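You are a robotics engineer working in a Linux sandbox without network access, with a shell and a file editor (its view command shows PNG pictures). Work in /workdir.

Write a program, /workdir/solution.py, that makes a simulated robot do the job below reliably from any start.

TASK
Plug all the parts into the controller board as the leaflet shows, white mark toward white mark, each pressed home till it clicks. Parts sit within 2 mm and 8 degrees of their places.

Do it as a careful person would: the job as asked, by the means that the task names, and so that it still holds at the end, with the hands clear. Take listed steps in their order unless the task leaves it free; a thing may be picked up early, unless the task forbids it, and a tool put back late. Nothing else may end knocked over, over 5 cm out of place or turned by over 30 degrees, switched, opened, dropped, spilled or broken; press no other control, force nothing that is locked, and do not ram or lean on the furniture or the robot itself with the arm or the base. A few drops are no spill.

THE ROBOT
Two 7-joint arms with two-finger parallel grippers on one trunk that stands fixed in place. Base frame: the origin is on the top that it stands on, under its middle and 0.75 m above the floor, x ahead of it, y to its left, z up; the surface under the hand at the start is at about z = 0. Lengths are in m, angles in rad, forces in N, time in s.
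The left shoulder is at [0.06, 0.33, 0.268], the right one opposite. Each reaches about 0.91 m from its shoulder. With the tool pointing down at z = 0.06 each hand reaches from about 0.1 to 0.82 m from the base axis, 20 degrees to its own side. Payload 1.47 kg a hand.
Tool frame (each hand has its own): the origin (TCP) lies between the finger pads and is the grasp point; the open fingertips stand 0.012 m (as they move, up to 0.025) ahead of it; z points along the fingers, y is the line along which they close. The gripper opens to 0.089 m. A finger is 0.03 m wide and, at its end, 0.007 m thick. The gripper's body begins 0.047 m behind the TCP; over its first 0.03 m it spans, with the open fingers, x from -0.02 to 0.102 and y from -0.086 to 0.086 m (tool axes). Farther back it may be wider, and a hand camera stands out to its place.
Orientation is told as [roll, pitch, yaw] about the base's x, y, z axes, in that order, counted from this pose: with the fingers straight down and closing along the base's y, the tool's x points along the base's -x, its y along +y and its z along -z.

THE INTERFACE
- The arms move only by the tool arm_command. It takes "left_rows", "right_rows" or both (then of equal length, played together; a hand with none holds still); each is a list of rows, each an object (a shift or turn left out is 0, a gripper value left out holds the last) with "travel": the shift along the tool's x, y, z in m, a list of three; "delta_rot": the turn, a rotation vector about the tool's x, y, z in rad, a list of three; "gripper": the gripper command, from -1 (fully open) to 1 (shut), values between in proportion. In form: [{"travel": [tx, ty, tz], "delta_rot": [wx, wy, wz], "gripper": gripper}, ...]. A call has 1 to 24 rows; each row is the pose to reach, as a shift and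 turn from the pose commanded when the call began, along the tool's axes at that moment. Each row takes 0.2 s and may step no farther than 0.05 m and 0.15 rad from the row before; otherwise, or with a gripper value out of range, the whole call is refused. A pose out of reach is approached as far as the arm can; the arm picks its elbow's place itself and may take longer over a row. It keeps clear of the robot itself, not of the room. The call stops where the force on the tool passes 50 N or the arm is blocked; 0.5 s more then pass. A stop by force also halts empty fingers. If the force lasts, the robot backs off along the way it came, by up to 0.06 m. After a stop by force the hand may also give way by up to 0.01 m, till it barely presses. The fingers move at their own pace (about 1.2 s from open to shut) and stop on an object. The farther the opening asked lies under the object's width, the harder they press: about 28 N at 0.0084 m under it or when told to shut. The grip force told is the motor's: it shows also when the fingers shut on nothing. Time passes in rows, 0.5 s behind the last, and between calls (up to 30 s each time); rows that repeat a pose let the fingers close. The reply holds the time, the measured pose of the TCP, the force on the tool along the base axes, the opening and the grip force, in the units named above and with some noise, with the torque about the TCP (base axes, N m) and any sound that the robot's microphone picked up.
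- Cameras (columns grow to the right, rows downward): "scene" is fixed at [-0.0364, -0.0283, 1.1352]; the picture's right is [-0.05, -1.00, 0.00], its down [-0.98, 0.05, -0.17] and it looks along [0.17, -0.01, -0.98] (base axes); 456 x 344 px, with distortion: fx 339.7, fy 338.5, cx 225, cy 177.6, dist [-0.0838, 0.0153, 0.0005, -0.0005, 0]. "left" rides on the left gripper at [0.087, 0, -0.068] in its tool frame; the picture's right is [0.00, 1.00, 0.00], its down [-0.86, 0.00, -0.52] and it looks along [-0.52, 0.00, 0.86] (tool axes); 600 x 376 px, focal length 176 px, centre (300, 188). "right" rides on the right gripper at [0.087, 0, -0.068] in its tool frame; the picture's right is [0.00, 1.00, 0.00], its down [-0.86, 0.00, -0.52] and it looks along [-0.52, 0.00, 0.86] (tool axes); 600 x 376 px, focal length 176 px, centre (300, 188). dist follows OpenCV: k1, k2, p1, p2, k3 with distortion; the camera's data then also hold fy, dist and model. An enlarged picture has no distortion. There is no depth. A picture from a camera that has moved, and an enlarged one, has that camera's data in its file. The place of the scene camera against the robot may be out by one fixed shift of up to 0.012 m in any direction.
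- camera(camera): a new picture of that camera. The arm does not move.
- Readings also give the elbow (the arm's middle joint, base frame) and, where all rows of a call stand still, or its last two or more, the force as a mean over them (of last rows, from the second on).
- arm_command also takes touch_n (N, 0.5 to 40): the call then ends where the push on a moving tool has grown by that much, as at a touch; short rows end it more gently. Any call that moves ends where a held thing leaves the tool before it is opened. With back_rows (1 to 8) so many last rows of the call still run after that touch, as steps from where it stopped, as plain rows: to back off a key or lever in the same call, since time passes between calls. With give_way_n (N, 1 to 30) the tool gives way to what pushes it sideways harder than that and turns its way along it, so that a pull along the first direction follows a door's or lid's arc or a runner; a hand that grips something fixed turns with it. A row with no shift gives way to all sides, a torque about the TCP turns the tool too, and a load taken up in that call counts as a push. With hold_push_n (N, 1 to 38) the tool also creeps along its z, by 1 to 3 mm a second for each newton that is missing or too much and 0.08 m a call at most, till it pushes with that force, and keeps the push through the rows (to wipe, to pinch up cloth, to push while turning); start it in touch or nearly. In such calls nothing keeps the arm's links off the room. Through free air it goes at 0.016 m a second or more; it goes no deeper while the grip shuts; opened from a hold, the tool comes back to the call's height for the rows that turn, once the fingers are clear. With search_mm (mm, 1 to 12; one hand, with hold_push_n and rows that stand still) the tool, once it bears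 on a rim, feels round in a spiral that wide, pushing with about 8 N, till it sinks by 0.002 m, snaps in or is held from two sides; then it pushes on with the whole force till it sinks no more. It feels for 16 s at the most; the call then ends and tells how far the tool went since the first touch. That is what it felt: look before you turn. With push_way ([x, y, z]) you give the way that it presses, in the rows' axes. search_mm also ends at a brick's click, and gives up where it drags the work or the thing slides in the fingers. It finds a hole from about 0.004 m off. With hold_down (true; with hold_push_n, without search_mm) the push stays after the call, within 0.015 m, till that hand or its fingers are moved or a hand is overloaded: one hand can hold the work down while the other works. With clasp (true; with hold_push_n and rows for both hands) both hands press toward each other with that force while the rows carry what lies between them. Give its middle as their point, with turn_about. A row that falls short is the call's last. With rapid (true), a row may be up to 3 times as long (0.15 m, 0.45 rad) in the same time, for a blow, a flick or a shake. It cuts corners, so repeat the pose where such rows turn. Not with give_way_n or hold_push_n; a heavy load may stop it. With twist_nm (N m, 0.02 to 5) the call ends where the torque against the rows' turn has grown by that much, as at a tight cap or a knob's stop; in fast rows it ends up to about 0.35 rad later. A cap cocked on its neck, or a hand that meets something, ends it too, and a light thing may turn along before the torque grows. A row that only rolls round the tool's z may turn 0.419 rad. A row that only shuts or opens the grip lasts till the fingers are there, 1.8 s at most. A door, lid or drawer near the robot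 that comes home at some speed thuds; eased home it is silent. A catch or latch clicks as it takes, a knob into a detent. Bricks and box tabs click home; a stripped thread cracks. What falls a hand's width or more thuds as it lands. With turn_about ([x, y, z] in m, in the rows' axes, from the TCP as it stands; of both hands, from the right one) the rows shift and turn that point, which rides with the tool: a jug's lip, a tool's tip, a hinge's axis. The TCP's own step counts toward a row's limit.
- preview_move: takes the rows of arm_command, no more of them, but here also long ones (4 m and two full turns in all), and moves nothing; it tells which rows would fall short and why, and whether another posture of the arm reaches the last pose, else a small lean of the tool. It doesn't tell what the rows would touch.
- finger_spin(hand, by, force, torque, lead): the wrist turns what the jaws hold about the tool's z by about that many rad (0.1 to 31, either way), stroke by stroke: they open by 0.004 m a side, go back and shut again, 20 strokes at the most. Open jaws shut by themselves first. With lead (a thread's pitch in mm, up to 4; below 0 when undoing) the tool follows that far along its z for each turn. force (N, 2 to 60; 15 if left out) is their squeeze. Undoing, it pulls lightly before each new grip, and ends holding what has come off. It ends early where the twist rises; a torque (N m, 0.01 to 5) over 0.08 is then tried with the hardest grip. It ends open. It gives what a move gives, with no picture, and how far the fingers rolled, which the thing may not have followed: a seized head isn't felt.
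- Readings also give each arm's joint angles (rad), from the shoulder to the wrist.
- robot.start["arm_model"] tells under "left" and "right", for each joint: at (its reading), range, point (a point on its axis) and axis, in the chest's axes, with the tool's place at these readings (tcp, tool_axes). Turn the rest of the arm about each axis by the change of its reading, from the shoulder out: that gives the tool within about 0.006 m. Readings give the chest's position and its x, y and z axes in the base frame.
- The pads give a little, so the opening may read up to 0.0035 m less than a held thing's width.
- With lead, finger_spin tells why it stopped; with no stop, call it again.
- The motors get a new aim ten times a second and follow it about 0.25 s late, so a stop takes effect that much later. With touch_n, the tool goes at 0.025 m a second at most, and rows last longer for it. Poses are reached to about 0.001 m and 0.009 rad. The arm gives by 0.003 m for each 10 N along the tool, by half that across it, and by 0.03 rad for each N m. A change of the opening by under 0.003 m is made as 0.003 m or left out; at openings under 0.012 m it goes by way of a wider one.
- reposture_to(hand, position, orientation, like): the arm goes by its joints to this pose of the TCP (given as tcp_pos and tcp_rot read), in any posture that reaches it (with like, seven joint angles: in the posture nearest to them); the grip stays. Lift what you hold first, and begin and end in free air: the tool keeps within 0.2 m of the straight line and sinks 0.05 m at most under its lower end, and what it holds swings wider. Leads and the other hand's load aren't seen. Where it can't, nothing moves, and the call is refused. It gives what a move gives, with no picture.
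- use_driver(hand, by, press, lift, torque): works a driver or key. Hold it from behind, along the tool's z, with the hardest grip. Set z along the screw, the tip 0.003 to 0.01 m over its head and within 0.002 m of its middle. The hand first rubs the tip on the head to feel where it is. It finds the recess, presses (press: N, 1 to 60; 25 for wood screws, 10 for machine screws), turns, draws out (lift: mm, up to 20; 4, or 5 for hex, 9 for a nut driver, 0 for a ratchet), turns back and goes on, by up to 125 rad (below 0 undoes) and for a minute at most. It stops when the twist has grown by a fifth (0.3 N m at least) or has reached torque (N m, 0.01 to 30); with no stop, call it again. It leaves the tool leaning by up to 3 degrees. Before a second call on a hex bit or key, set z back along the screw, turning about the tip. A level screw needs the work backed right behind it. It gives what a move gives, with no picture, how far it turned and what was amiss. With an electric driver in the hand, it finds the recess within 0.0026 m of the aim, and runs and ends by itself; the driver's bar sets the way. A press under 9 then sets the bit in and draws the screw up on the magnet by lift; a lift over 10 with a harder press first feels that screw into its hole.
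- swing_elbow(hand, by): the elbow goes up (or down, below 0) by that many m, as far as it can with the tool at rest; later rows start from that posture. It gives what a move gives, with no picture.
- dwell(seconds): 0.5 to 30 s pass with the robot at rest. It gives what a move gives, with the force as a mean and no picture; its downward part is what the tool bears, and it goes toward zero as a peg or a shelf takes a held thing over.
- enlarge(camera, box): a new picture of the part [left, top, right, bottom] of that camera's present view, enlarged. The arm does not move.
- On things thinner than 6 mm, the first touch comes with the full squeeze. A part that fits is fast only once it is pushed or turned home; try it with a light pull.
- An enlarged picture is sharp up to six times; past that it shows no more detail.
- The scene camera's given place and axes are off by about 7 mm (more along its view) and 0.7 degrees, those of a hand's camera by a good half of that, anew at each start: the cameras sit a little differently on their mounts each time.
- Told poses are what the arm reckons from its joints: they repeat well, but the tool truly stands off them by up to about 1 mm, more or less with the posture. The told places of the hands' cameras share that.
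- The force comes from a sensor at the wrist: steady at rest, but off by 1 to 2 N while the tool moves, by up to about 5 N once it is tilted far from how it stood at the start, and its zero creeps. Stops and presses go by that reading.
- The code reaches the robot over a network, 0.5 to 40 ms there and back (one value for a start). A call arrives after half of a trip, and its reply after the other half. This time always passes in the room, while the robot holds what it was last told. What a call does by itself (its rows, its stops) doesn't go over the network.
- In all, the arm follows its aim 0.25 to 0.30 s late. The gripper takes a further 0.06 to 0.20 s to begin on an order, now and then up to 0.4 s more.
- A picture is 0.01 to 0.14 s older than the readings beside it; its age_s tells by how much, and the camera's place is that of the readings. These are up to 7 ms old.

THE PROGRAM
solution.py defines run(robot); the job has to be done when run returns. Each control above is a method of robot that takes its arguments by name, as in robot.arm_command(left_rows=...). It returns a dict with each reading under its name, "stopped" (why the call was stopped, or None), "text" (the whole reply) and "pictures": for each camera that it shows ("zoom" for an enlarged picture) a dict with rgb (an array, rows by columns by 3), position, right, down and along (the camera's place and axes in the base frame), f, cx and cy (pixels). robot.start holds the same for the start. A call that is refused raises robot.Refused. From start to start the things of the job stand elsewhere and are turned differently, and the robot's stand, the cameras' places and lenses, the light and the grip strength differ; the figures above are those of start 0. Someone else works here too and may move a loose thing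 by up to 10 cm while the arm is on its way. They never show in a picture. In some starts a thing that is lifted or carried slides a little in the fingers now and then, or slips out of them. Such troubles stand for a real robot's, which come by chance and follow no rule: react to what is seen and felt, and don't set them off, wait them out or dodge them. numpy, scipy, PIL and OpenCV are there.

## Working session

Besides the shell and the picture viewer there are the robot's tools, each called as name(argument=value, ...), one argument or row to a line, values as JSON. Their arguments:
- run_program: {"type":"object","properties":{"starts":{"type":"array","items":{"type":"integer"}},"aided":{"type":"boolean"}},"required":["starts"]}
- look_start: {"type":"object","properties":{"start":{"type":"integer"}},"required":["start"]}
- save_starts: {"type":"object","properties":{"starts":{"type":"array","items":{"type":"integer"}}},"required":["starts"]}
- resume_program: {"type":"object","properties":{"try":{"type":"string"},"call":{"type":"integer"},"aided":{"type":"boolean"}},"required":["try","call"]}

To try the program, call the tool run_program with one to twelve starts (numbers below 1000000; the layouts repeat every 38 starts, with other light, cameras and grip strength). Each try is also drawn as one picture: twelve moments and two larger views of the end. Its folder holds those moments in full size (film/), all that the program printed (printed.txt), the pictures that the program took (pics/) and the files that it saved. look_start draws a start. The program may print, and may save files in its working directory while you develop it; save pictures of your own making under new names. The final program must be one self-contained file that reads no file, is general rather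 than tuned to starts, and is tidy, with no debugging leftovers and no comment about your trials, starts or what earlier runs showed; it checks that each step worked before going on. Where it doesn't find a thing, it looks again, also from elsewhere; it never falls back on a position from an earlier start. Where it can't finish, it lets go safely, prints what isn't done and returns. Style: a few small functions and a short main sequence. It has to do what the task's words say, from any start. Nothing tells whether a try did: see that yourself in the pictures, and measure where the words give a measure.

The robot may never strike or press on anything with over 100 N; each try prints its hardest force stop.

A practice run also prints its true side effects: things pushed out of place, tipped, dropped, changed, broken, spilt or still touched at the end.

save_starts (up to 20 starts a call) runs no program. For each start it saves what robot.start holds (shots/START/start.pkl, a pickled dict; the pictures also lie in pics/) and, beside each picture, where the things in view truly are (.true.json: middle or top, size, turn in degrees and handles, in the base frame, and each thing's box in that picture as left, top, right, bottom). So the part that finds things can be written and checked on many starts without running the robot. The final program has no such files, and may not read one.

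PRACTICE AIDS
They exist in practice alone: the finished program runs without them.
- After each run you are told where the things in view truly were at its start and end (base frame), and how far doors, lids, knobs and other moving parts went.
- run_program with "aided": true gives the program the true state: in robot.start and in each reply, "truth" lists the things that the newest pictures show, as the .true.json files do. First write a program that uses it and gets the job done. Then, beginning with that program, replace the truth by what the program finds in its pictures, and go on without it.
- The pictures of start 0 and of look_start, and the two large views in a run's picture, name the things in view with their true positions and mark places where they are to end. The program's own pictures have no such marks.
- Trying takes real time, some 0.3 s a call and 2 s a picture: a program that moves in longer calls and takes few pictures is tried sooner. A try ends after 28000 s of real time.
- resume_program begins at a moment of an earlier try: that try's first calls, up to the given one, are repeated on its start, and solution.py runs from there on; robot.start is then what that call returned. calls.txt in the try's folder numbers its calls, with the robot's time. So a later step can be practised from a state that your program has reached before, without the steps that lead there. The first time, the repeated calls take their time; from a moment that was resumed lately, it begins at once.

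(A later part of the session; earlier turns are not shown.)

```bash
cd /workdir && cat src/h_job.py dev/hooks.py mk.sh lg.sh
```

```text
# ---------------------------------------------------------------- the job

class Job:
    """Both arms, what they know of the table, and the sockets that are done."""

    def __init__(self, robot):
        self.arms = [Arm(robot, side) for side in SIDES]
        self.seated, self.barred, self.bench, self.first_sight, self.stale = [], [], None, None, True
        self.lookouts = cycle([(0.31, 0.4), (0.25, 0.3), (0.35, 0.5)])

    def bring(self, arm, tool, lift=0):
        """Get the other arm out of the way and this one to a pose, or to so far over it."""
        room = Room(self.bench.heights() if self.bench else np.zeros(CELLS, np.float32))
        for other in self.arms:
            if other is not arm and not other.parked():
                other.travel(room, other.home)
        if arm:
            arm.travel(room, tool, lift)

    def view_board(self, arm, ahead, middle):
        """A wide view from so far ahead over the board, which is thought to lie at that y, and its pose in that view."""
        for x, y in ((ahead, 0.1), (0.28, -0.1), (0.25, 0.25), (0.22, 0)):
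            self.bring(arm, viewpoint((x, middle + y * arm.sign, 0.45), 0, 0.33))
            view = arm.scan(4, 3)
            if (board := find_board(view, find_marks(view, 0.2))) is not None:
                return view, raised(board, BOARD_TOP - board[2, 3])
        raise Lost('the board is not in sight')

    def calibrate(self, arm, overview, board):
        """Learn how the arm's camera sits and tints; give the board's pose as it then shows."""
        views = [overview]
        for x, y, yaw, pitch in ((-0.12, 0, 0, 0), (-0.08, -0.07, 1.57, 0.1), (-0.08, 0.07, -1.57, 0.1)):
            self.bring(arm, viewpoint(apply(board, (x, y * arm.sign, 0.19)), yaw * arm.sign, pitch))
            views.append(arm.scan(2, 2))
        if (board := calibrate(arm, views, board)) is None:
            raise Lost("the board's marks are not clear")
        arm.cast = white_balance(overview, board)
        return board

    def survey(self):
        """Map the table and find the loose parts, each time from other places."""
        views, board = [], self.bench.board if self.bench else np.eye(4)
        ahead, aside = next(self.lookouts)
        for arm in self.arms:
            view, board = self.view_board(arm, ahead, board[1, 3])
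            if arm.cast is None:
                board = self.calibrate(arm, view, board)
            self.bring(arm, viewpoint((ahead, board[1, 3] + aside * arm.sign, 0.45), 0, 0.33))
            views += [view, arm.scan(4, 3)]
        self.bench, self.first_sight = Bench(*map_ground(views, board), board, self.seated), self.first_sight or (views, board)
        self.bench.seek(views, *self.first_sight)
        self.barred, self.stale = [], False

    def examine(self, arm, part):
        """Look closely at a part from where the arm is, and from other sides while its pose is in doubt."""
        sides = iter(np.arctan2(-arm.tool[0, 1], arm.tool[1, 1]) + np.pi * np.array([1, 0.5, -0.5, 0.25, -0.25]))
        while self.bench.inspect(part, arm.look(part.middle(), 3)):
            for yaw in sides if self.bench.doubtful(part) else []:
                with suppress(Barred):
                    self.bring(arm, viewpoint(part.middle() + turn(2, yaw) @ (-0.13, 0, 0.18), yaw, 0))
                    break
            else:
                return
        raise Lost(f'the {part.kind.name} is not where it was')

    def take(self, part, grip):
        """Come down round a part and close on it; give the grip as it has turned out."""
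        arm, tool = grip.arm, part.pose @ np.linalg.inv(grip.hold)
        part.patches = []
        if not arm.reaches(tool):
            raise Barred(arm, tool)
        arm.command([row | {'gripper': 1 - 2 * (grip.width + 2 * PLAY) / OPEN} for row in arm.rows(raised(tool, HOVER))])
        if not arm.move(tool, touch_n=7):
            arm.grip(0)
        if abs(arm.width - grip.width) > 0.003:
            arm.let_go()
            raise Lost(f'the {part.kind.name} was not gripped')
        self.bench.loose.remove(part)
        hold = pose((np.linalg.inv(arm.tool) @ tool)[:3, 3] * (1, 0, 1)) @ grip.hold
        arm.load = apply(hold, part.kind.corners)
        return grip._replace(hold=hold)

    def set_down(self, kind, grip, goal):
        """Carry the held part to a place and let go of it there."""
        arm, tool = grip.arm, goal @ np.linalg.inv(grip.hold)
        self.bring(arm, tool, HOVER)
        if not arm.reaches(tool):
            raise Barred(arm, tool)
        arm.move(raised(tool, -MM), touch_n=5)
        if (arm.tool - tool)[2, 3] > 0.009:
            raise Lost('something is in the way')
        arm.let_go()
        self.bench.loose.append(Part(kind, goal))

    def plug_in(self, socket, grip, seat):
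        """Carry the held part to its socket and push it home."""
        arm, board, point = grip.arm, self.bench.board, seat[:3, 3]
        tool = seat @ np.linalg.inv(grip.hold)
        self.bring(arm, tool, HOVER)
        seen = sight_board(arm.look(point, 2), board, point)
        if seen is None and (seen := sight_board(arm.scan(3, 3), board, point)) is None:
            raise Lost('the board is not where it was')
        self.bench.place(seen)
        tool = seen @ np.linalg.inv(board) @ tool
        if not close(seen, board, 0.01, 0.1):
            self.stale = True
            return self.plug_in(socket, grip, tool @ grip.hold)
        if not arm.reaches(tool):
            raise Barred(arm, tool)
        if not arm.insert(tool, socket.kind.rim - socket.kind.foot):
            raise Trouble(f'the {socket.kind.name} did not go in')
        arm.let_go()
        if not arm.clicked:
            self.press(arm, socket)

    def press(self, arm, socket):
        """Press a part that sits in its socket harder than the grip can, with the shut fingertips."""
        top = raised(socket.seat(self.bench.board), socket.kind.size[2] + reach(0))
        tool = min((top @ pose(rotation=turn(2, yaw) @ DOWN) for yaw in np.arange(4) * np.pi / 2),
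                   key=lambda tool: strain(inverse(arm.side, tool), arm.joints).min(initial=np.inf))
        self.bring(arm, tool, 0.04)
        arm.grip(0)
        if arm.move(raised(tool, -0.003), touch_n=5) and (arm.tool - tool)[2, 3] < 0.003:
            arm.push(38)
        arm.rise(tool[2, 3] + HOVER)
        if not arm.clicked:
            raise Lost(f'the {socket.kind.name} did not click')

    def put_back(self, part, grip):
        """After a failed step, return a part that is still held, or else lower it where it is; get the hand clear."""
        arm = grip.arm
        with suppress(Trouble):
            arm.move(raised(arm.tool, max(0.13 - arm.tool[2, 3], 0)))
            if len(arm.load):
                return self.set_down(part.kind, grip, part.pose)
        self.stale = True
        with suppress(Trouble):
            if len(arm.load):
                arm.move(raised(arm.tool, 0.02 - arm.tool[2, 3]), touch_n=5)
                arm.let_go()
        arm.rise(0.13)

    def choose(self, socket):
        """A part for a socket, first one that has fallen on the board, and the next step with it."""
        def rank(part):
            return self.bench.fixed[cells(part.middle())] < BOARD_TOP - MM, flips(part.kind, part.pose), not part.patches

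        for part in sorted((part for part in self.bench.loose if part.kind is socket.kind), key=rank):
            if step := Planner(self.bench, self.arms, part, socket, self.barred).plan():
                return part, step
        raise Lost(f'no {socket.kind.name} is in sight and in reach')

    def advance(self, socket):
        """Do the next thing toward filling a socket: look at a part, set it down better, or plug it in."""
        part, step = self.choose(socket)
        arm, tool = step.grip.arm, part.pose @ np.linalg.inv(step.grip.hold)
        if not (part.patches and arm.hovers(tool)):
            self.bring(arm, tool, HOVER)
            return self.examine(arm, part)
        grip = self.take(part, step.grip)
        try:
            arm.move(raised(tool, HOVER))
            self.plug_in(socket, grip, step.goal) if step.seats else self.set_down(part.kind, grip, step.goal)
        except Trouble:
            self.put_back(part, grip)
            raise

    def fill(self, socket):
        """Work on a socket till its part has clicked, looking over the table again whenever something is amiss."""
        surveys = 0
        for _ in range(30):
            try:
                if self.stale:
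                    surveys += 1
                    self.survey()
                self.advance(socket)
            except Barred as trouble:
                self.barred.append(trouble.args)
            except Trouble as trouble:
                print(trouble)
                self.stale |= isinstance(trouble, Lost)
            for arm in self.arms:
                if arm.clicked:
                    arm.clicked = False
                    return self.seated.append(socket)
            if self.stale and surveys == 6:
                return


def run(robot):
    job = Job(robot)
    for socket in 2 * SOCKETS:
        if socket not in job.seated:
            job.fill(socket)
    with suppress(Trouble):
        job.bring(None, None)
    if left_over := [socket.kind.name for socket in SOCKETS if socket not in job.seated]:
        print('Not plugged in:', ', '.join(left_over))


# ======== dev logging (not part of the final program)
import pickle, time, re, traceback
np.set_printoptions(precision=1, suppress=True, linewidth=200)
LOG = open('log.txt', 'w'); NOW = [0]; TRUTH = [None]; NPIC = [0]; BOARD = [None]
def log(*a): print(f'{NOW[0]:6.1f}', *a, file=LOG, flush=True)
class Spy:
    def __init__(s, r): s.r, s.start, s.Refused, s.n = r, r.start, r.Refused, 0
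    def __getattr__(s, name):
        def f(**k):
            s.n += 1
            try: rep = getattr(s.r, name)(**k)
            except s.Refused as e: log('  REFUSED', name, e, np.array(k.get('like', [])), np.array(k.get('position', [])) * 1e3); raise
            NOW[0] = rep.get('time_s', NOW[0]); TRUTH[0] = rep.get('truth', TRUTH[0])
            side = k.get('hand') or ('left' if 'left_rows' in k else 'right' if 'right_rows' in k else None)
            extra = ' | '.join(l for l in rep['text'].split('\n') if not re.match(r'(time_s|left_|right_|chest|\w+ joints allow)', l))
            if name in ('arm_command', 'reposture_to'):
                o = {a: b for a, b in k.items() if a in ('touch_n', 'hold_push_n', 'search_mm')}
                log(f'  #{s.n} {name[:3]} {side[0]}', np.array(rep[side + '_tcp_pos']) * 1e3, 'F', np.array(rep[side + '_force']), f"w {rep[side + '_grip_width'] * 1e3:.1f}", o or '',
                    str(np.array(rep[side + '_joint angles'])) + ('*' if np.abs(np.array(rep[side + '_joint angles']) - k['like']).max() > .3 else '') if 'like' in k else '', rep['stopped'] or '', extra[:300])
            elif name == 'preview_move' and 'every row' not in extra: log('  preview', extra[:300])
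            return rep
        return f
def pdesc(p):
    T = p.pose; d = T[:3, 0] if T[2, 2] > .7 else T[:3, 2]
    return f"{p.kind.name} {p.middle() * 1e3} tilt {np.degrees(np.arccos(np.clip(T[2, 2], -1, 1))):.0f} dir {np.degrees(np.arctan2(d[1], d[0])):.0f} up {'xyz'[np.abs(T[2, :3]).argmax()]} m {p.margin:.0f}"
def tdesc(T): return f"({T[:3, 3] * 1e3} tilt {np.degrees(np.arcsin(np.clip(-T[2, 0], -1, 1))):.0f} yaw {np.degrees(np.arctan2(-T[0, 1], T[1, 1])):.0f})"
def near_truth(point):
    if not TRUTH[0]: return ''
    T = TRUTH[0]; T = T['things'] if isinstance(T, dict) and 'things' in T else T
    if isinstance(T, dict): T = [t for v in T.values() for t in (v['things'] if isinstance(v, dict) else v)]
    T = [t for t in T if 'centre' in t]
    if not T: return ''
    t = min(T, key=lambda t: np.linalg.norm(t['centre'] - point)); return f"TRUE {t['name'][:12]} err {(point - t['centre']) * 1e3} yaw {t.get('yaw')} tilt {t.get('tilt')}"
def hook(owner, name, after=None, before=None):
    f = owner[name] if isinstance(owner, dict) else getattr(owner, name)
    def g(*a, **k):
        t = time.process_time()
        if before: before(*a, **k)
        try: r = f(*a, **k)
        except Trouble as e: log('!!', name, type(e).__name__, e if not isinstance(e, Barred) else tdesc(e.args[1])); raise
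        if after: after(r, time.process_time() - t, *a, **k)
        return r
    owner.__setitem__(name, g) if isinstance(owner, dict) else setattr(owner, name, g)
def dump(name, views):
    pickle.dump([(v.arm.side, v.arm.mount, v.arm.cast, BOARD[0], v.told, v.focal, v.centre, cv2.imencode('.png', v.rgb)[1]) for v in views], open(name, 'wb'))
def shot(view, tag):
    NPIC[0] += 1; dump(f'v{NPIC[0]:03}_{tag}.pkl', [view]); return NPIC[0]
def after_seek(r, t, b, views, *first):
    BOARD[0] = b.board
    dump(f'survey{int(NOW[0])}.pkl', views); log(f'SEEK {t:.0f}s', len(b.loose), 'board', b.board[:3, 3] * 1e3)
    pickle.dump((b.ground, b.level, b.board, [(p.kind.name, p.pose) for p in b.loose], [SOCKETS.index(s) for s in b.seated]), open(f'bench{int(NOW[0])}.pkl', 'wb'))
    for p in b.loose: log('    ', pdesc(p))
hook(Bench, 'seek', after_seek)
hook(Bench, 'inspect', lambda r, t, b, p, v: log(f'INSPECT v{shot(v, "part")} {t:.1f}s', r, pdesc(p), 'q', np.array([a.score(p.kind, p.pose) / p.kind.area for a in p.patches]), near_truth(p.middle())))
hook(Planner, 'plan', lambda s, t, P: log(f'PLAN {t:.1f}s', P.kind.name, s and f"{s.grip.arm.side} c {s.cost:.1f} w {s.grip.width * 1e3:.1f} {tdesc(P.part.pose @ np.linalg.inv(s.grip.hold))} -> {'SEAT' if s.seats else 'spot'} {tdesc(s.goal @ np.linalg.inv(s.grip.hold))}"))
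OLD = [None, None]
def after_sight(r, t, view, board, point):
    if r is not None: BOARD[0] = r
    log(f'SIGHT v{shot(view, "board")}', r is not None and (len(match_marks(view, find_marks(view, .15), r)[1]), (apply(r @ np.linalg.inv(board), point) - point) * 1e3),
        near_truth(apply(view.arm.tool, view.arm.load.min(0) / 2 + view.arm.load.max(0) / 2)) if len(view.arm.load) else '')
hook(globals(), 'sight_board', after_sight)
hook(Arm, 'insert', lambda r, t, arm, tool, depth: log('INSERT', r, 'click' if arm.clicked else 'silent', (arm.tool - tool)[:3, 3] * 1e3), lambda arm, tool, depth: log('HOME', tool[:3, 3] * 1e3))
def before_take(job, part, grip): OLD[1:] = [grip, part]; log('TAKE', part.kind.name)
hook(Job, 'take', None, before_take)
hook(globals(), 'calibrate', lambda r, t, arm, views, b: log('CAL', arm.side, arm.mount[:3, 3] * 1e3, rotvec(arm.mount[:3, :3]) * 1e3, r is not None and r[:3, 3] * 1e3))
for _n in ('advance', 'survey'): hook(Job, _n)
hook(Job, 'press', None, lambda j, arm, s: log('PRESS top', (s.seat(j.bench.board)[2, 3] + s.kind.size[2] + reach(0)) * 1e3))
hook(Job, 'put_back', None, lambda *a: log('PUTBACK'))
hook(Job, 'fill', lambda r, t, job, s: log('FILLED', s.kind.name, s in job.seated))
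_run = run
def run(robot):
    try: _run(Spy(robot))
    except Exception: log(traceback.format_exc()); raise
#!/bin/bash
# mk.sh [extra dev files]: builds solution.py
cd /workdir; cat src/[a-h]_*.py "$@" > solution.py; python -c "import ast;ast.parse(open('solution.py').read())"; wc -l solution.py
#!/bin/bash
# lg.sh RUN [from] [to]: log between times
awk -v a=${2:-0} -v b=${3:-1e9} '$1+0>=a && $1+0<=b' /workdir/runs/$1*/log.txt | sed "s/  */ /g; s/\[ /[/g; s/^ //; s/{'touch_n': /T/; s/{'hold_push_n': /P/; s/'search_mm': /S/; s/stopped in row [0-9]* ([a-z]* hand): the force on the tool changed by as much as was asked[^|]*/TOUCH /g; s/stopped in row [0-9]* ([a-z]* hand): it sank and bears again, or is held from two sides/SANK/g; s/the [a-z]* tool went since the first touch//; s/; the commanded pose is now the measured one//g; s/ arm / /; s/reposture_to it found no way there; nothing moved//" | grep -v '^[0-9.]* [a-z0-9 -]* \[.*\] tilt [0-9]* dir' | cut -c1-${W:-200}
```

```bash
cd /workdir && ./mk.sh dev/hooks.py && cp -r src /tmp/src_018 && nproc
```

```text
1404 solution.py
2
```

run_program(
  starts=[0,2,3,5,7,14,16,21],
  aided=true,
)

```text
start 0: the program crashed; ended at 996 s after 578 calls; force stops 1, the hardest at 93 N; side effects: none; picture: runs/018_start0/film.png
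truly, at the start (base frame, m): plug-in relay middle [0.393, 0.216, 0.016], turned 5.0 degrees; plug-in relay middle [0.282, 0.244, 0.016], turned 30.0 degrees; plug-in relay middle [0.439, -0.232, 0.016], turned 134.0 degrees; smoothing capacitor middle [0.386, -0.195, 0.016], turned 159.0 degrees; smoothing capacitor middle [0.304, -0.344, 0.016], turned -68.0 degrees; two-way terminal plug middle [0.489, 0.408, 0.008], turned 18.0 degrees; three-way terminal plug middle [0.252, 0.394, 0.013], turned 35.0 degrees; four-way terminal plug middle [0.3, -0.238, 0.013], turned -154.0 degrees; yellow plug-in fuse middle [0.496, -0.115, 0.005], turned -171.0 degrees; red plug-in fuse middle [0.203, -0.413, 0.009], turned -24.0 degrees; motor driver module middle [0.297, 0.514, 0.008], turned -144.0 degrees; motor driver module middle [0.357, 0.281, 0.013], turned -129.0 degrees; processor module middle [0.061, -0.145, 0.008], turned -83.0 degrees; plug-in buzzer middle [0.372, -0.305, 0.015], turned 76.0 degrees; display module middle [0.224, 0.242, 0.014], turned -117.0 degrees; orange pointer knob middle [0.227, -0.252, 0.014], turned -179.0 degrees
truly, at the end (base frame, m): plug-in relay middle [0.393, 0.216, 0.016], turned 5.0 degrees; plug-in relay middle [0.283, 0.244, 0.016], turned 30.0 degrees; plug-in relay middle [0.44, -0.232, 0.016], turned 134.0 degrees; smoothing capacitor middle [0.386, -0.195, 0.016], turned 159.0 degrees; smoothing capacitor middle [0.305, -0.344, 0.016], turned -68.0 degrees; two-way terminal plug middle [0.407, 0.131, 0.033], turned -89.0 degrees; three-way terminal plug middle [0.408, 0.081, 0.033], turned -89.0 degrees; four-way terminal plug middle [0.409, 0.026, 0.033], turned -89.0 degrees; yellow plug-in fuse middle [0.41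, -0.037, 0.036], turned 92.0 degrees; red plug-in fuse middle [0.203, -0.414, 0.009], turned -24.0 degrees; motor driver module middle [0.297, 0.514, 0.008], turned -144.0 degrees; motor driver module middle [0.357, 0.28, 0.013], turned -129.0 degrees; processor module middle [0.061, -0.145, 0.008], turned -83.0 degrees; plug-in buzzer middle [0.372, -0.305, 0.015], turned 76.0 degrees; display module middle [0.224, 0.242, 0.014], turned -117.0 degrees; orange pointer knob middle [0.227, -0.252, 0.014], turned -179.0 degrees
a part has slipped out of the fingers
a part has slipped out of the fingers
stopped (right hand): the force on the tool passed its limit at 93 N (the readings are from after the stop); the commanded pose is now the measured one
Traceback (most recent call last):
  File "solution.py", line 1403, in run
    try: _run(Spy(robot))
         ~~~~^^^^^^^^^^^^
  File "solution.py", line 1325, in run
    job.fill(socket)
    ~~~~~~~~^^^^^^^^
  File "solution.py", line 1370, in g
    try: r = f(*a, **k)
             ~^^^^^^^^^
  File "solution.py", line 1306, in fill
    self.survey()
    ~~~~~~~~~~~^^
  File "solution.py", line 1370, in g
    try: r = f(*a, **k)
             ~^^^^^^^^^
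  File "solution.py", line 1182, in survey
    self.bench.seek(views, *self.first_sight)
    ~~~~~~~~~~~~~~~^^^^^^^^^^^^^^^^^^^^^^^^^^
  File "solution.py", line 1370, in g
    try: r = f(*a, **k)
             ~^^^^^^^^^
  File "solution.py", line 693, in seek
    found = list(self.sightings(views, kinds, self.level & ~on_board, 0.012))
  File "solution.py", line 685, in sightings
    score, part = self.identify(kind, patches, spot)
                  ~~~~~~~~~~~~~^^^^^^^^^^^^^^^^^^^^^
  File "solution.py", line 677, in identify
    return matches[0][0], Part(kind, matches[0][1], matches[0][0] - matches[1][0])
                                                                    ~~~~~~~^^^
IndexError: list index out of range

start 2: the program ran to its end; ended at 3551 s after 2216 calls; force stops 3, the hardest at 50 N; side effects: none; picture: runs/018_start2/film.png
truly, at the start (base frame, m): plug-in relay middle [0.394, 0.023, 0.016], turned -114.0 degrees; plug-in relay middle [0.309, 0.03, 0.016], turned 115.0 degrees; plug-in relay middle [0.373, -0.551, 0.016], turned 25.0 degrees; smoothing capacitor middle [0.376, -0.401, 0.016], turned 120.0 degrees; smoothing capacitor middle [0.282, -0.479, 0.016], turned -9.0 degrees; two-way terminal plug middle [0.454, 0.216, 0.013], turned 155.0 degrees; three-way terminal plug middle [0.052, 0.106, 0.008], turned -20.0 degrees; four-way terminal plug middle [0.478, -0.618, 0.008], turned -41.0 degrees; yellow plug-in fuse middle [0.33, -0.395, 0.021], turned -90.0 degrees; red plug-in fuse middle [0.217, -0.562, 0.01], turned -119.0 degrees; motor driver module middle [0.25, 0.133, 0.013], turned 1.0 degrees; motor driver module middle [0.248, 0.217, 0.013], turned 136.0 degrees; processor module middle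 [0.236, -0.429, 0.013], turned -173.0 degrees; plug-in buzzer middle [0.352, -0.495, 0.015], turned -2.0 degrees; display module middle [0.221, 0.071, 0.014], turned -92.0 degrees; orange pointer knob middle [0.156, -0.469, 0.009], turned 89.0 degrees
truly, at the end (base frame, m): plug-in relay middle [0.343, -0.116, 0.038], turned -89.0 degrees; plug-in relay middle [0.344, -0.166, 0.038], turned -89.0 degrees; plug-in relay middle [0.342, -0.066, 0.038], turned -89.0 degrees; smoothing capacitor middle [0.348, -0.231, 0.038], turned -87.0 degrees; smoothing capacitor middle [0.349, -0.286, 0.038], turned -89.0 degrees; two-way terminal plug middle [0.398, -0.065, 0.033], turned -89.0 degrees; three-way terminal plug middle [0.399, -0.115, 0.033], turned -89.0 degrees; four-way terminal plug middle [0.4, -0.169, 0.033], turned -89.0 degrees; yellow plug-in fuse middle [0.402, -0.232, 0.036], turned 93.0 degrees; red plug-in fuse middle [0.403, -0.286, 0.036], turned 91.0 degrees; motor driver module middle [0.289, -0.067, 0.032], turned -89.0 degrees; motor driver module middle [0.29, -0.117, 0.032], turned -89.0 degrees; processor module middle [0.292, -0.199, 0.029], turned -89.0 degrees; plug-in buzzer middle [0.294, -0.287, 0.03], turned -11.0 degrees; display module middle [0.239, -0.098, 0.03], turned -89.0 degrees; orange pointer knob middle [0.243, -0.203, 0.035], turned -88.0 degrees
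the 2-way plug did not go in
no 3-way plug is in sight and in reach
the 3-way plug was not gripped
the 4-way plug did not go in
the board is not where it was
the red fuse did not go in
the relay did not go in
the relay did not go in
the relay did not go in
the relay did not go in
the relay did not go in
the relay did not go in
the relay did not go in
the relay did not go in
the relay did not click
the relay did not go in
the relay did not go in
the capacitor did not click
the board is not where it was
the motor driver did not click
the motor driver did not go in
the motor driver did not click
the display did not go in
the display did not go in
the display did not go in
the display did not go in
the display did not go in

start 3: the program ran to its end; ended at 4504 s after 3198 calls; force stops 1, the hardest at 50 N; side effects: none; picture: runs/018_start3/film.png
truly, at the start (base frame, m): plug-in relay middle [0.438, 0.333, 0.016], turned -134.0 degrees; plug-in relay middle [0.262, 0.313, 0.016], turned -116.0 degrees; plug-in relay middle [0.379, -0.28, 0.016], turned 176.0 degrees; smoothing capacitor middle [0.387, -0.1, 0.016], turned -150.0 degrees; smoothing capacitor middle [0.264, -0.349, 0.011], turned 180.0 degrees; two-way terminal plug middle [0.435, 0.513, 0.013], turned 42.0 degrees; three-way terminal plug middle [0.229, 0.523, 0.013], turned 83.0 degrees; four-way terminal plug middle [0.371, -0.189, 0.013], turned 131.0 degrees; yellow plug-in fuse middle [0.442, -0.114, 0.01], turned 102.0 degrees; red plug-in fuse middle [0.098, -0.191, 0.005], turned -137.0 degrees; motor driver module middle [0.34, 0.511, 0.013], turned -80.0 degrees; motor driver module middle [0.271, 0.557, 0.008], turned -23.0 degrees; processor module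 middle [0.148, -0.014, 0.008], turned 97.0 degrees; plug-in buzzer middle [0.291, -0.171, 0.015], turned -67.0 degrees; orange pointer knob middle [0.231, -0.156, 0.014], turned -27.0 degrees; orange pointer knob middle [0.32, 0.375, 0.014], turned 124.0 degrees
truly, at the end (base frame, m): plug-in relay middle [0.36, 0.212, 0.038], turned -95.0 degrees; plug-in relay middle [0.353, 0.113, 0.038], turned -94.0 degrees; plug-in relay middle [0.357, 0.163, 0.038], turned -94.0 degrees; smoothing capacitor middle [0.35, 0.048, 0.038], turned -95.0 degrees; smoothing capacitor middle [0.346, -0.007, 0.038], turned -93.0 degrees; two-way terminal plug middle [0.416, 0.208, 0.033], turned -94.0 degrees; three-way terminal plug middle [0.413, 0.159, 0.033], turned -94.0 degrees; four-way terminal plug middle [0.409, 0.104, 0.033], turned -94.0 degrees; yellow plug-in fuse middle [0.404, 0.041, 0.036], turned 85.0 degrees; red plug-in fuse middle [0.4, -0.013, 0.036], turned 87.0 degrees; motor driver module middle [0.308, 0.216, 0.032], turned -95.0 degrees; motor driver module middle [0.304, 0.167, 0.032], turned -94.0 degrees; processor module middle [0.298, 0.085, 0.029], turned -94.0 degrees; plug-in buzzer middle [0.291, -0.003, 0.03], turned -46.0 degrees; display module middle [0.254, 0.19, 0.03], turned -94.0 degrees; orange pointer knob middle [0.249, 0.085, 0.035], turned -95.0 degrees
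the board is not where it was
the board is not where it was
the board is not where it was
the board is not where it was
the board is not where it was
the board is not where it was
the 4-way plug did not go in
the board is not where it was
a part has slipped out of the fingers
the relay did not go in
the relay did not go in
the relay did not go in
the relay did not go in
the relay did not go in
the relay did not click
the relay did not go in
the relay did not go in
the relay did not click
the relay did not go in
the capacitor did not go in
the capacitor did not go in
the capacitor did not go in
the capacitor did not go in
the capacitor did not go in
the capacitor did not go in
the board is not where it was
the capacitor did not go in
the board is not where it was
the board is not where it was
the board is not where it was
the 4-way plug did not click
a part has slipped out of the fingers

start 5: the program ran to its end; ended at 7383 s after 5739 calls; force stops 0; side effects: none; picture: runs/018_start5/film.png
truly, at the start (base frame, m): plug-in relay middle [0.443, 0.454, 0.016], turned 71.0 degrees; plug-in relay middle [0.349, 0.433, 0.016], turned -113.0 degrees; plug-in relay middle [0.321, -0.03, 0.016], turned -118.0 degrees; smoothing capacitor middle [0.433, 0.033, 0.016], turned -56.0 degrees; smoothing capacitor middle [0.285, -0.14, 0.016], turned 77.0 degrees; two-way terminal plug middle [0.388, 0.59, 0.013], turned 77.0 degrees; three-way terminal plug middle [0.271, 0.547, 0.013], turned 1.0 degrees; four-way terminal plug middle [0.405, -0.041, 0.013], turned -94.0 degrees; yellow plug-in fuse middle [0.496, 0.131, 0.005], turned -120.0 degrees; red plug-in fuse middle [0.073, -0.135, 0.005], turned 115.0 degrees; motor driver module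 middle [0.29, 0.653, 0.008], turned 165.0 degrees; motor driver module middle [0.233, 0.621, 0.013], turned 147.0 degrees; processor module middle [0.115, 0.048, 0.008], turned 62.0 degrees; plug-in buzzer middle [0.364, -0.095, 0.015], turned 26.0 degrees; orange pointer knob middle [0.245, -0.07, 0.014], turned -90.0 degrees; orange pointer knob middle [0.366, 0.502, 0.014], turned 74.0 degrees
truly, at the end (base frame, m): plug-in relay middle [0.409, 0.155, 0.039], turned -102.0 degrees; plug-in relay middle [0.419, 0.204, 0.038], turned -102.0 degrees; plug-in relay middle [0.429, 0.252, 0.038], turned -102.0 degrees; smoothing capacitor middle [0.42, -0.078, 0.023], turned -71.0 degrees; smoothing capacitor middle [0.386, 0.037, 0.039], turned -108.0 degrees; two-way terminal plug middle [0.484, 0.241, 0.033], turned -102.0 degrees; three-way terminal plug middle [0.473, 0.192, 0.033], turned -101.0 degrees; four-way terminal plug middle [0.462, 0.138, 0.033], turned -102.0 degrees; yellow plug-in fuse middle [0.552, 0.119, 0.005], turned -100.0 degrees; red plug-in fuse middle [0.438, 0.024, 0.036], turned 77.0 degrees; motor driver module middle [0.367, 0.214, 0.032], turned -102.0 degrees; motor driver module middle [0.377, 0.263, 0.032], turned -102.0 degrees; processor module middle [0.35, 0.134, 0.029], turned -102.0 degrees; plug-in buzzer middle [0.332, 0.048, 0.03], turned 32.0 degrees; display module middle [0.321, 0.244, 0.03], turned -102.0 degrees; orange pointer knob middle [0.301, 0.141, 0.035], turned -104.0 degrees
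the 3-way plug did not go in
something is in the way
the 4-way plug was not gripped
no yellow fuse is in sight and in reach
no yellow fuse is in sight and in reach
the yellow fuse is not where it was
no yellow fuse is in sight and in reach
the yellow fuse was not gripped
no yellow fuse is in sight and in reach
no yellow fuse is in sight and in reach
the relay did not click
the relay did not click
the relay did not click
the relay did not go in
the relay did not click
the relay did not go in
the relay did not click
the relay did not click
the relay did not go in
the relay did not click
the relay did not click
the relay did not click
the capacitor did not go in
the capacitor did not go in
the capacitor did not click
the capacitor did not go in
the capacitor did not click
something is in the way
something is in the way
the capacitor did not click
something is in the way
something is in the way
the capacitor did not click
something is in the way
something is in the way
the capacitor did not click
the processor did not go in
the display did not go in
no yellow fuse is in sight and in reach
no yellow fuse is in sight and in reach
the yellow fuse is not where it was
no yellow fuse is in sight and in reach
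no yellow fuse is in sight and in reach
the relay did not click
the relay did not click
the relay did not click
the relay did not click
the capacitor did not click
the capacitor did not go in
the capacitor did not go in
the capacitor did not go in
the capacitor did not go in
the capacitor did not go in
the capacitor did not go in
the capacitor did not go in
the capacitor did not click
the capacitor did not go in
the capacitor did not go in
something is in the way
something is in the way
something is in the way
something is in the way
something is in the way
Not plugged in: yellow fuse, relay, capacitor, capacitor

start 7: the program ran to its end; ended at 3042 s after 2266 calls; force stops 0; side effects: none; picture: runs/018_start7/film.png
truly, at the start (base frame, m): plug-in relay middle [0.415, 0.035, 0.022], turned -90.0 degrees; plug-in relay middle [0.508, -0.114, 0.011], turned -18.0 degrees; plug-in relay middle [0.497, -0.54, 0.011], turned -45.0 degrees; smoothing capacitor middle [0.382, -0.396, 0.016], turned 18.0 degrees; smoothing capacitor middle [0.19, -0.653, 0.011], turned -22.0 degrees; two-way terminal plug middle [0.4, 0.258, 0.008], turned -111.0 degrees; three-way terminal plug middle [0.333, 0.276, 0.008], turned 143.0 degrees; four-way terminal plug middle [0.4, -0.518, 0.013], turned 42.0 degrees; yellow plug-in fuse middle [0.461, -0.338, 0.021], turned 91.0 degrees; red plug-in fuse middle [0.166, -0.484, 0.005], turned 56.0 degrees; motor driver module middle [0.286, 0.18, 0.013], turned 7.0 degrees; motor driver module middle [0.269, 0.217, 0.013], turned 91.0 degrees; processor module middle [0.156, -0.206, 0.008], turned 142.0 degrees; plug-in buzzer middle [0.304, -0.459, 0.015], turned 46.0 degrees; display module middle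 [0.159, -0.112, 0.01], turned 39.0 degrees; orange pointer knob middle [0.077, -0.544, 0.009], turned 71.0 degrees
truly, at the end (base frame, m): plug-in relay middle [0.349, -0.073, 0.038], turned -94.0 degrees; plug-in relay middle [0.343, -0.173, 0.038], turned -93.0 degrees; plug-in relay middle [0.346, -0.123, 0.038], turned -93.0 degrees; smoothing capacitor middle [0.341, -0.238, 0.038], turned -93.0 degrees; smoothing capacitor middle [0.337, -0.293, 0.038], turned -94.0 degrees; two-way terminal plug middle [0.404, -0.077, 0.033], turned -93.0 degrees; three-way terminal plug middle [0.402, -0.126, 0.033], turned -94.0 degrees; four-way terminal plug middle [0.398, -0.181, 0.033], turned -93.0 degrees; yellow plug-in fuse middle [0.521, -0.044, 0.007], turned -19.0 degrees; red plug-in fuse middle [0.391, -0.298, 0.036], turned 87.0 degrees; motor driver module middle [0.296, -0.07, 0.032], turned -93.0 degrees; motor driver module middle [0.293, -0.12, 0.032], turned -93.0 degrees; processor module middle [0.288, -0.202, 0.029], turned -94.0 degrees; plug-in buzzer middle [0.282, -0.289, 0.03], turned 69.0 degrees; display module middle [0.243, -0.097, 0.03], turned -94.0 degrees; orange pointer knob middle [0.235, -0.271, 0.035], turned -96.0 degrees
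the 2-way plug did not go in
a part has slipped out of the fingers
the 4-way plug did not go in
the yellow fuse did not go in
a part has slipped out of the fingers
no yellow fuse is in sight and in reach
no yellow fuse is in sight and in reach
the yellow fuse was not gripped
no yellow fuse is in sight and in reach
no yellow fuse is in sight and in reach
the yellow fuse was not gripped
the relay did not go in
the relay did not click
the relay did not click
the motor driver did not go in
the buzzer did not go in
the processor did not go in
the knob was not gripped
no yellow fuse is in sight and in reach
no yellow fuse is in sight and in reach
no yellow fuse is in sight and in reach
no yellow fuse is in sight and in reach
no yellow fuse is in sight and in reach
the yellow fuse was not gripped
no yellow fuse is in sight and in reach
Not plugged in: yellow fuse

start 14: the program ran to its end; ended at 5862 s after 3824 calls; force stops 8, the hardest at 336 N; side effects: none; picture: runs/018_start14/film.png
truly, at the start (base frame, m): plug-in relay middle [0.419, 0.203, 0.016], turned -99.0 degrees; plug-in relay middle [0.355, 0.206, 0.016], turned -57.0 degrees; plug-in relay middle [0.368, -0.332, 0.016], turned -169.0 degrees; smoothing capacitor middle [0.373, -0.17, 0.016], turned -23.0 degrees; smoothing capacitor middle [0.316, -0.31, 0.016], turned -37.0 degrees; two-way terminal plug middle [0.385, 0.38, 0.013], turned -120.0 degrees; three-way terminal plug middle [0.22, 0.412, 0.013], turned -59.0 degrees; four-way terminal plug middle [0.526, -0.388, 0.008], turned 123.0 degrees; yellow plug-in fuse middle [0.438, -0.189, 0.01], turned 78.0 degrees; red plug-in fuse middle [0.215, -0.329, 0.01], turned 136.0 degrees; motor driver module middle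 [0.291, 0.421, 0.013], turned 147.0 degrees; motor driver module middle [0.36, 0.321, 0.013], turned 165.0 degrees; processor module middle [0.073, -0.16, 0.008], turned -30.0 degrees; plug-in buzzer middle [0.298, -0.253, 0.015], turned -13.0 degrees; display module middle [0.1, 0.184, 0.009], turned -94.0 degrees; orange pointer knob middle [0.229, -0.278, 0.014], turned -157.0 degrees
truly, at the end (base frame, m): plug-in relay middle [0.345, 0.092, 0.038], turned -88.0 degrees; plug-in relay middle [0.348, -0.008, 0.038], turned -88.0 degrees; plug-in relay middle [0.346, 0.042, 0.038], turned -88.0 degrees; smoothing capacitor middle [0.354, -0.128, 0.038], turned -89.0 degrees; smoothing capacitor middle [0.352, -0.073, 0.038], turned -84.0 degrees; two-way terminal plug middle [0.4, 0.094, 0.033], turned -88.0 degrees; three-way terminal plug middle [0.402, 0.044, 0.033], turned -88.0 degrees; four-way terminal plug middle [0.404, -0.011, 0.033], turned -89.0 degrees; yellow plug-in fuse middle [0.406, -0.074, 0.036], turned 92.0 degrees; red plug-in fuse middle [0.408, -0.128, 0.036], turned 93.0 degrees; motor driver module middle [0.292, 0.09, 0.032], turned -88.0 degrees; motor driver module middle [0.293, 0.04, 0.032], turned -88.0 degrees; processor module middle [0.296, -0.042, 0.029], turned -88.0 degrees; plug-in buzzer middle [0.272, -0.128, 0.03], turned 0.0 degrees; display module middle [0.242, 0.058, 0.03], turned -88.0 degrees; orange pointer knob middle [0.247, -0.047, 0.035], turned -87.0 degrees
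the 2-way plug did not go in
a part has slipped out of the fingers
the yellow fuse was not gripped
no red fuse is in sight and in reach
the red fuse did not go in
the relay did not go in
the relay did not go in
the relay did not go in
the relay did not go in
a part has slipped out of the fingers
the relay did not go in
the relay did not go in
the relay did not go in
the board is not where it was
the relay did not go in
the relay did not go in
the relay did not go in
the relay did not go in
the relay did not go in
the relay did not go in
the relay did not click
a part has slipped out of the fingers
the relay was not gripped
the board is not where it was
the motor driver was not gripped
stopped (left hand): the force on the tool passed its limit at 80 N (the readings are from after the stop); the commanded pose is now the measured one
a part has slipped out of the fingers
stopped (left hand): the force on the tool passed its limit at 74 N (the readings are from after the stop); the commanded pose is now the measured one
stopped (left hand): the force on the tool passed its limit at 201 N (the readings are from after the stop); the commanded pose is now the measured one
stopped (left hand): the force on the tool passed its limit at 95 N (the readings are from after the stop); the commanded pose is now the measured one
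stopped (left hand): the force on the tool passed its limit at 63 N (the readings are from after the stop); the commanded pose is now the measured one
stopped (left hand): the force on the tool passed its limit at 336 N (the readings are from after the stop); the commanded pose is now the measured one
the buzzer did not go in
the buzzer was not gripped
no buzzer is in sight and in reach
no buzzer is in sight and in reach
no buzzer is in sight and in reach
no buzzer is in sight and in reach
the processor did not go in
stopped (left hand): the force on the tool passed its limit at 86 N (the readings are from after the stop); the commanded pose is now the measured one
no buzzer is in sight and in reach
no buzzer is in sight and in reach
no buzzer is in sight and in reach
no buzzer is in sight and in reach
no buzzer is in sight and in reach
no buzzer is in sight and in reach
the buzzer was not gripped
Not plugged in: buzzer

start 16: the program crashed; ended at 2226 s after 1311 calls; force stops 0; side effects: none; picture: runs/018_start16/film.png
truly, at the start (base frame, m): plug-in relay middle [0.347, 0.15, 0.016], turned -129.0 degrees; plug-in relay middle [0.306, 0.127, 0.016], turned -2.0 degrees; plug-in relay middle [0.443, -0.398, 0.016], turned 36.0 degrees; smoothing capacitor middle [0.379, -0.269, 0.016], turned -94.0 degrees; smoothing capacitor middle [0.257, -0.553, 0.011], turned 13.0 degrees; two-way terminal plug middle [0.37, 0.326, 0.013], turned -96.0 degrees; three-way terminal plug middle [0.269, 0.195, 0.013], turned 92.0 degrees; four-way terminal plug middle [0.489, -0.473, 0.008], turned 68.0 degrees; yellow plug-in fuse middle [0.48, -0.291, 0.009], turned 87.0 degrees; motor driver module middle [0.283, 0.242, 0.013], turned 121.0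 degrees; processor module middle [0.123, -0.231, 0.008], turned -138.0 degrees; plug-in buzzer middle [0.363, -0.456, 0.015], turned 152.0 degrees; display module middle [0.124, 0.105, 0.009], turned -12.0 degrees; orange pointer knob middle [0.253, -0.34, 0.014], turned 163.0 degrees; orange pointer knob middle [0.374, 0.246, 0.014], turned -104.0 degrees; controller board middle [0.33, -0.08, 0.02], turned -90.0 degrees
truly, at the end (base frame, m): plug-in relay middle [0.348, 0.151, 0.016], turned -129.0 degrees; plug-in relay middle [0.35, -0.08, 0.038], turned -93.0 degrees; plug-in relay middle [0.355, 0.02, 0.038], turned -93.0 degrees; smoothing capacitor middle [0.349, -0.145, 0.038], turned -88.0 degrees; smoothing capacitor middle [0.346, -0.2, 0.038], turned -95.0 degrees; two-way terminal plug middle [0.411, 0.017, 0.033], turned -93.0 degrees; three-way terminal plug middle [0.408, -0.033, 0.033], turned -94.0 degrees; four-way terminal plug middle [0.406, -0.088, 0.033], turned -93.0 degrees; yellow plug-in fuse middle [0.402, -0.151, 0.036], turned 87.0 degrees; red plug-in fuse middle [0.4, -0.204, 0.036], turned 87.0 degrees; motor driver module middle [0.353, 0.416, 0.008], turned -149.0 degrees; motor driver module middle [0.283, 0.244, 0.013], turned 121.0 degrees; processor module middle [0.123, -0.231, 0.008], turned -138.0 degrees; plug-in buzzer middle [0.364, -0.455, 0.015], turned 152.0 degrees; display module middle [0.124, 0.105, 0.009], turned -12.0 degrees; orange pointer knob middle [0.254, -0.339, 0.014], turned 163.0 degrees
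the 3-way plug did not go in
the relay did not go in
the relay did not go in
the relay did not go in
the relay did not go in
the relay did not go in
the relay did not go in
the relay did not go in
the relay did not go in
the relay did not go in
the relay did not go in
the relay did not click
the relay did not go in
the relay did not click
the capacitor was not gripped
the capacitor did not go in
the capacitor did not go in
the motor driver was not gripped
Traceback (most recent call last):
  File "solution.py", line 1403, in run
    try: _run(Spy(robot))
         ~~~~^^^^^^^^^^^^
  File "solution.py", line 1325, in run
    job.fill(socket)
    ~~~~~~~~^^^^^^^^
  File "solution.py", line 1370, in g
    try: r = f(*a, **k)
             ~^^^^^^^^^
  File "solution.py", line 1306, in fill
    self.survey()
    ~~~~~~~~~~~^^
  File "solution.py", line 1370, in g
    try: r = f(*a, **k)
             ~^^^^^^^^^
  File "solution.py", line 1182, in survey
    self.bench.seek(views, *self.first_sight)
    ~~~~~~~~~~~~~~~^^^^^^^^^^^^^^^^^^^^^^^^^^
  File "solution.py", line 1370, in g
    try: r = f(*a, **k)
             ~^^^^^^^^^
  File "solution.py", line 693, in seek
    found = list(self.sightings(views, kinds, self.level & ~on_board, 0.012))
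  File "solution.py", line 685, in sightings
    score, part = self.identify(kind, patches, spot)
                  ~~~~~~~~~~~~~^^^^^^^^^^^^^^^^^^^^^
  File "solution.py", line 677, in identify
    return matches[0][0], Part(kind, matches[0][1], matches[0][0] - matches[1][0])
                                                                    ~~~~~~~^^^
IndexError: list index out of range

start 21: the program ran to its end; ended at 5386 s after 3614 calls; force stops 3, the hardest at 62 N; side effects: none; picture: runs/018_start21/film.png
truly, at the start (base frame, m): plug-in relay middle [0.494, 0.34, 0.012], turned -177.0 degrees; plug-in relay middle [0.27, 0.332, 0.016], turned -43.0 degrees; plug-in relay middle [0.487, -0.179, 0.011], turned 82.0 degrees; smoothing capacitor middle [0.395, -0.078, 0.016], turned -3.0 degrees; smoothing capacitor middle [0.322, -0.203, 0.016], turned -124.0 degrees; two-way terminal plug middle [0.458, 0.559, 0.008], turned 127.0 degrees; three-way terminal plug middle [0.26, 0.465, 0.013], turned -56.0 degrees; four-way terminal plug middle [0.439, -0.138, 0.013], turned 104.0 degrees; yellow plug-in fuse middle [0.488, -0.012, 0.005], turned 76.0 degrees; red plug-in fuse middle [0.174, -0.171, 0.005], turned 89.0 degrees; motor driver module middle [0.333, 0.417, 0.013], turned 20.0 degrees; motor driver module middle [0.229, 0.516, 0.013], turned 92.0 degrees; processor module middle [0.245, -0.095, 0.013], turned -90.0 degrees; plug-in buzzer middle [0.345, -0.147, 0.015], turned -59.0 degrees; display module middle [0.139, 0.247, 0.009], turned -176.0 degrees; orange pointer knob middle [0.101, -0.188, 0.009], turned 126.0 degrees
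truly, at the end (base frame, m): plug-in relay middle [0.493, 0.258, 0.017], turned 79.0 degrees; plug-in relay middle [0.34, 0.047, 0.038], turned -93.0 degrees; plug-in relay middle [0.343, 0.097, 0.038], turned -93.0 degrees; smoothing capacitor middle [0.339, -0.018, 0.038], turned -94.0 degrees; smoothing capacitor middle [0.336, -0.073, 0.038], turned -88.0 degrees; two-way terminal plug middle [0.401, 0.144, 0.033], turned -93.0 degrees; three-way terminal plug middle [0.398, 0.094, 0.033], turned -93.0 degrees; four-way terminal plug middle [0.396, 0.039, 0.033], turned -93.0 degrees; yellow plug-in fuse middle [0.392, -0.024, 0.036], turned 86.0 degrees; red plug-in fuse middle [0.39, -0.078, 0.036], turned -93.0 degrees; motor driver module middle [0.29, 0.099, 0.032], turned -93.0 degrees; motor driver module middle [0.292, 0.149, 0.032], turned -92.0 degrees; processor module middle [0.285, 0.017, 0.029], turned -93.0 degrees; plug-in buzzer middle [0.281, -0.07, 0.03], turned -69.0 degrees; display module middle [0.24, 0.122, 0.03], turned -93.0 degrees; orange pointer knob middle [0.236, 0.017, 0.035], turned -89.0 degrees
the relay is not where it was
the relay did not click
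the relay did not click
the relay did not click
the relay did not go in
the relay did not go in
the relay did not go in
the relay did not go in
the relay did not go in
the relay did not go in
the relay did not go in
the relay did not go in
the relay did not go in
the relay did not go in
the relay did not go in
the relay did not go in
the relay did not go in
the relay did not click
the relay did not go in
the relay did not go in
stopped (right hand): the force on the tool passed its limit at 51 N (the readings are from after the stop); the commanded pose is now the measured one
stopped (right hand): the force on the tool passed its limit at 61 N (the readings are from after the stop); the commanded pose is now the measured one
the capacitor did not go in
the capacitor did not go in
the capacitor did not go in
the capacitor did not click
the capacitor is not where it was
the motor driver did not go in
the motor driver did not go in
the motor driver did not go in
no relay is in sight and in reach
stopped (left hand): the force on the tool passed its limit at 62 N (the readings are from after the stop); the commanded pose is now the measured one
the relay did not click
the relay did not click
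the relay did not click
the relay did not click
the relay did not click
the relay did not click
the relay did not go in
the relay did not go in
the relay did not click
the relay did not go in
Not plugged in: relay
```

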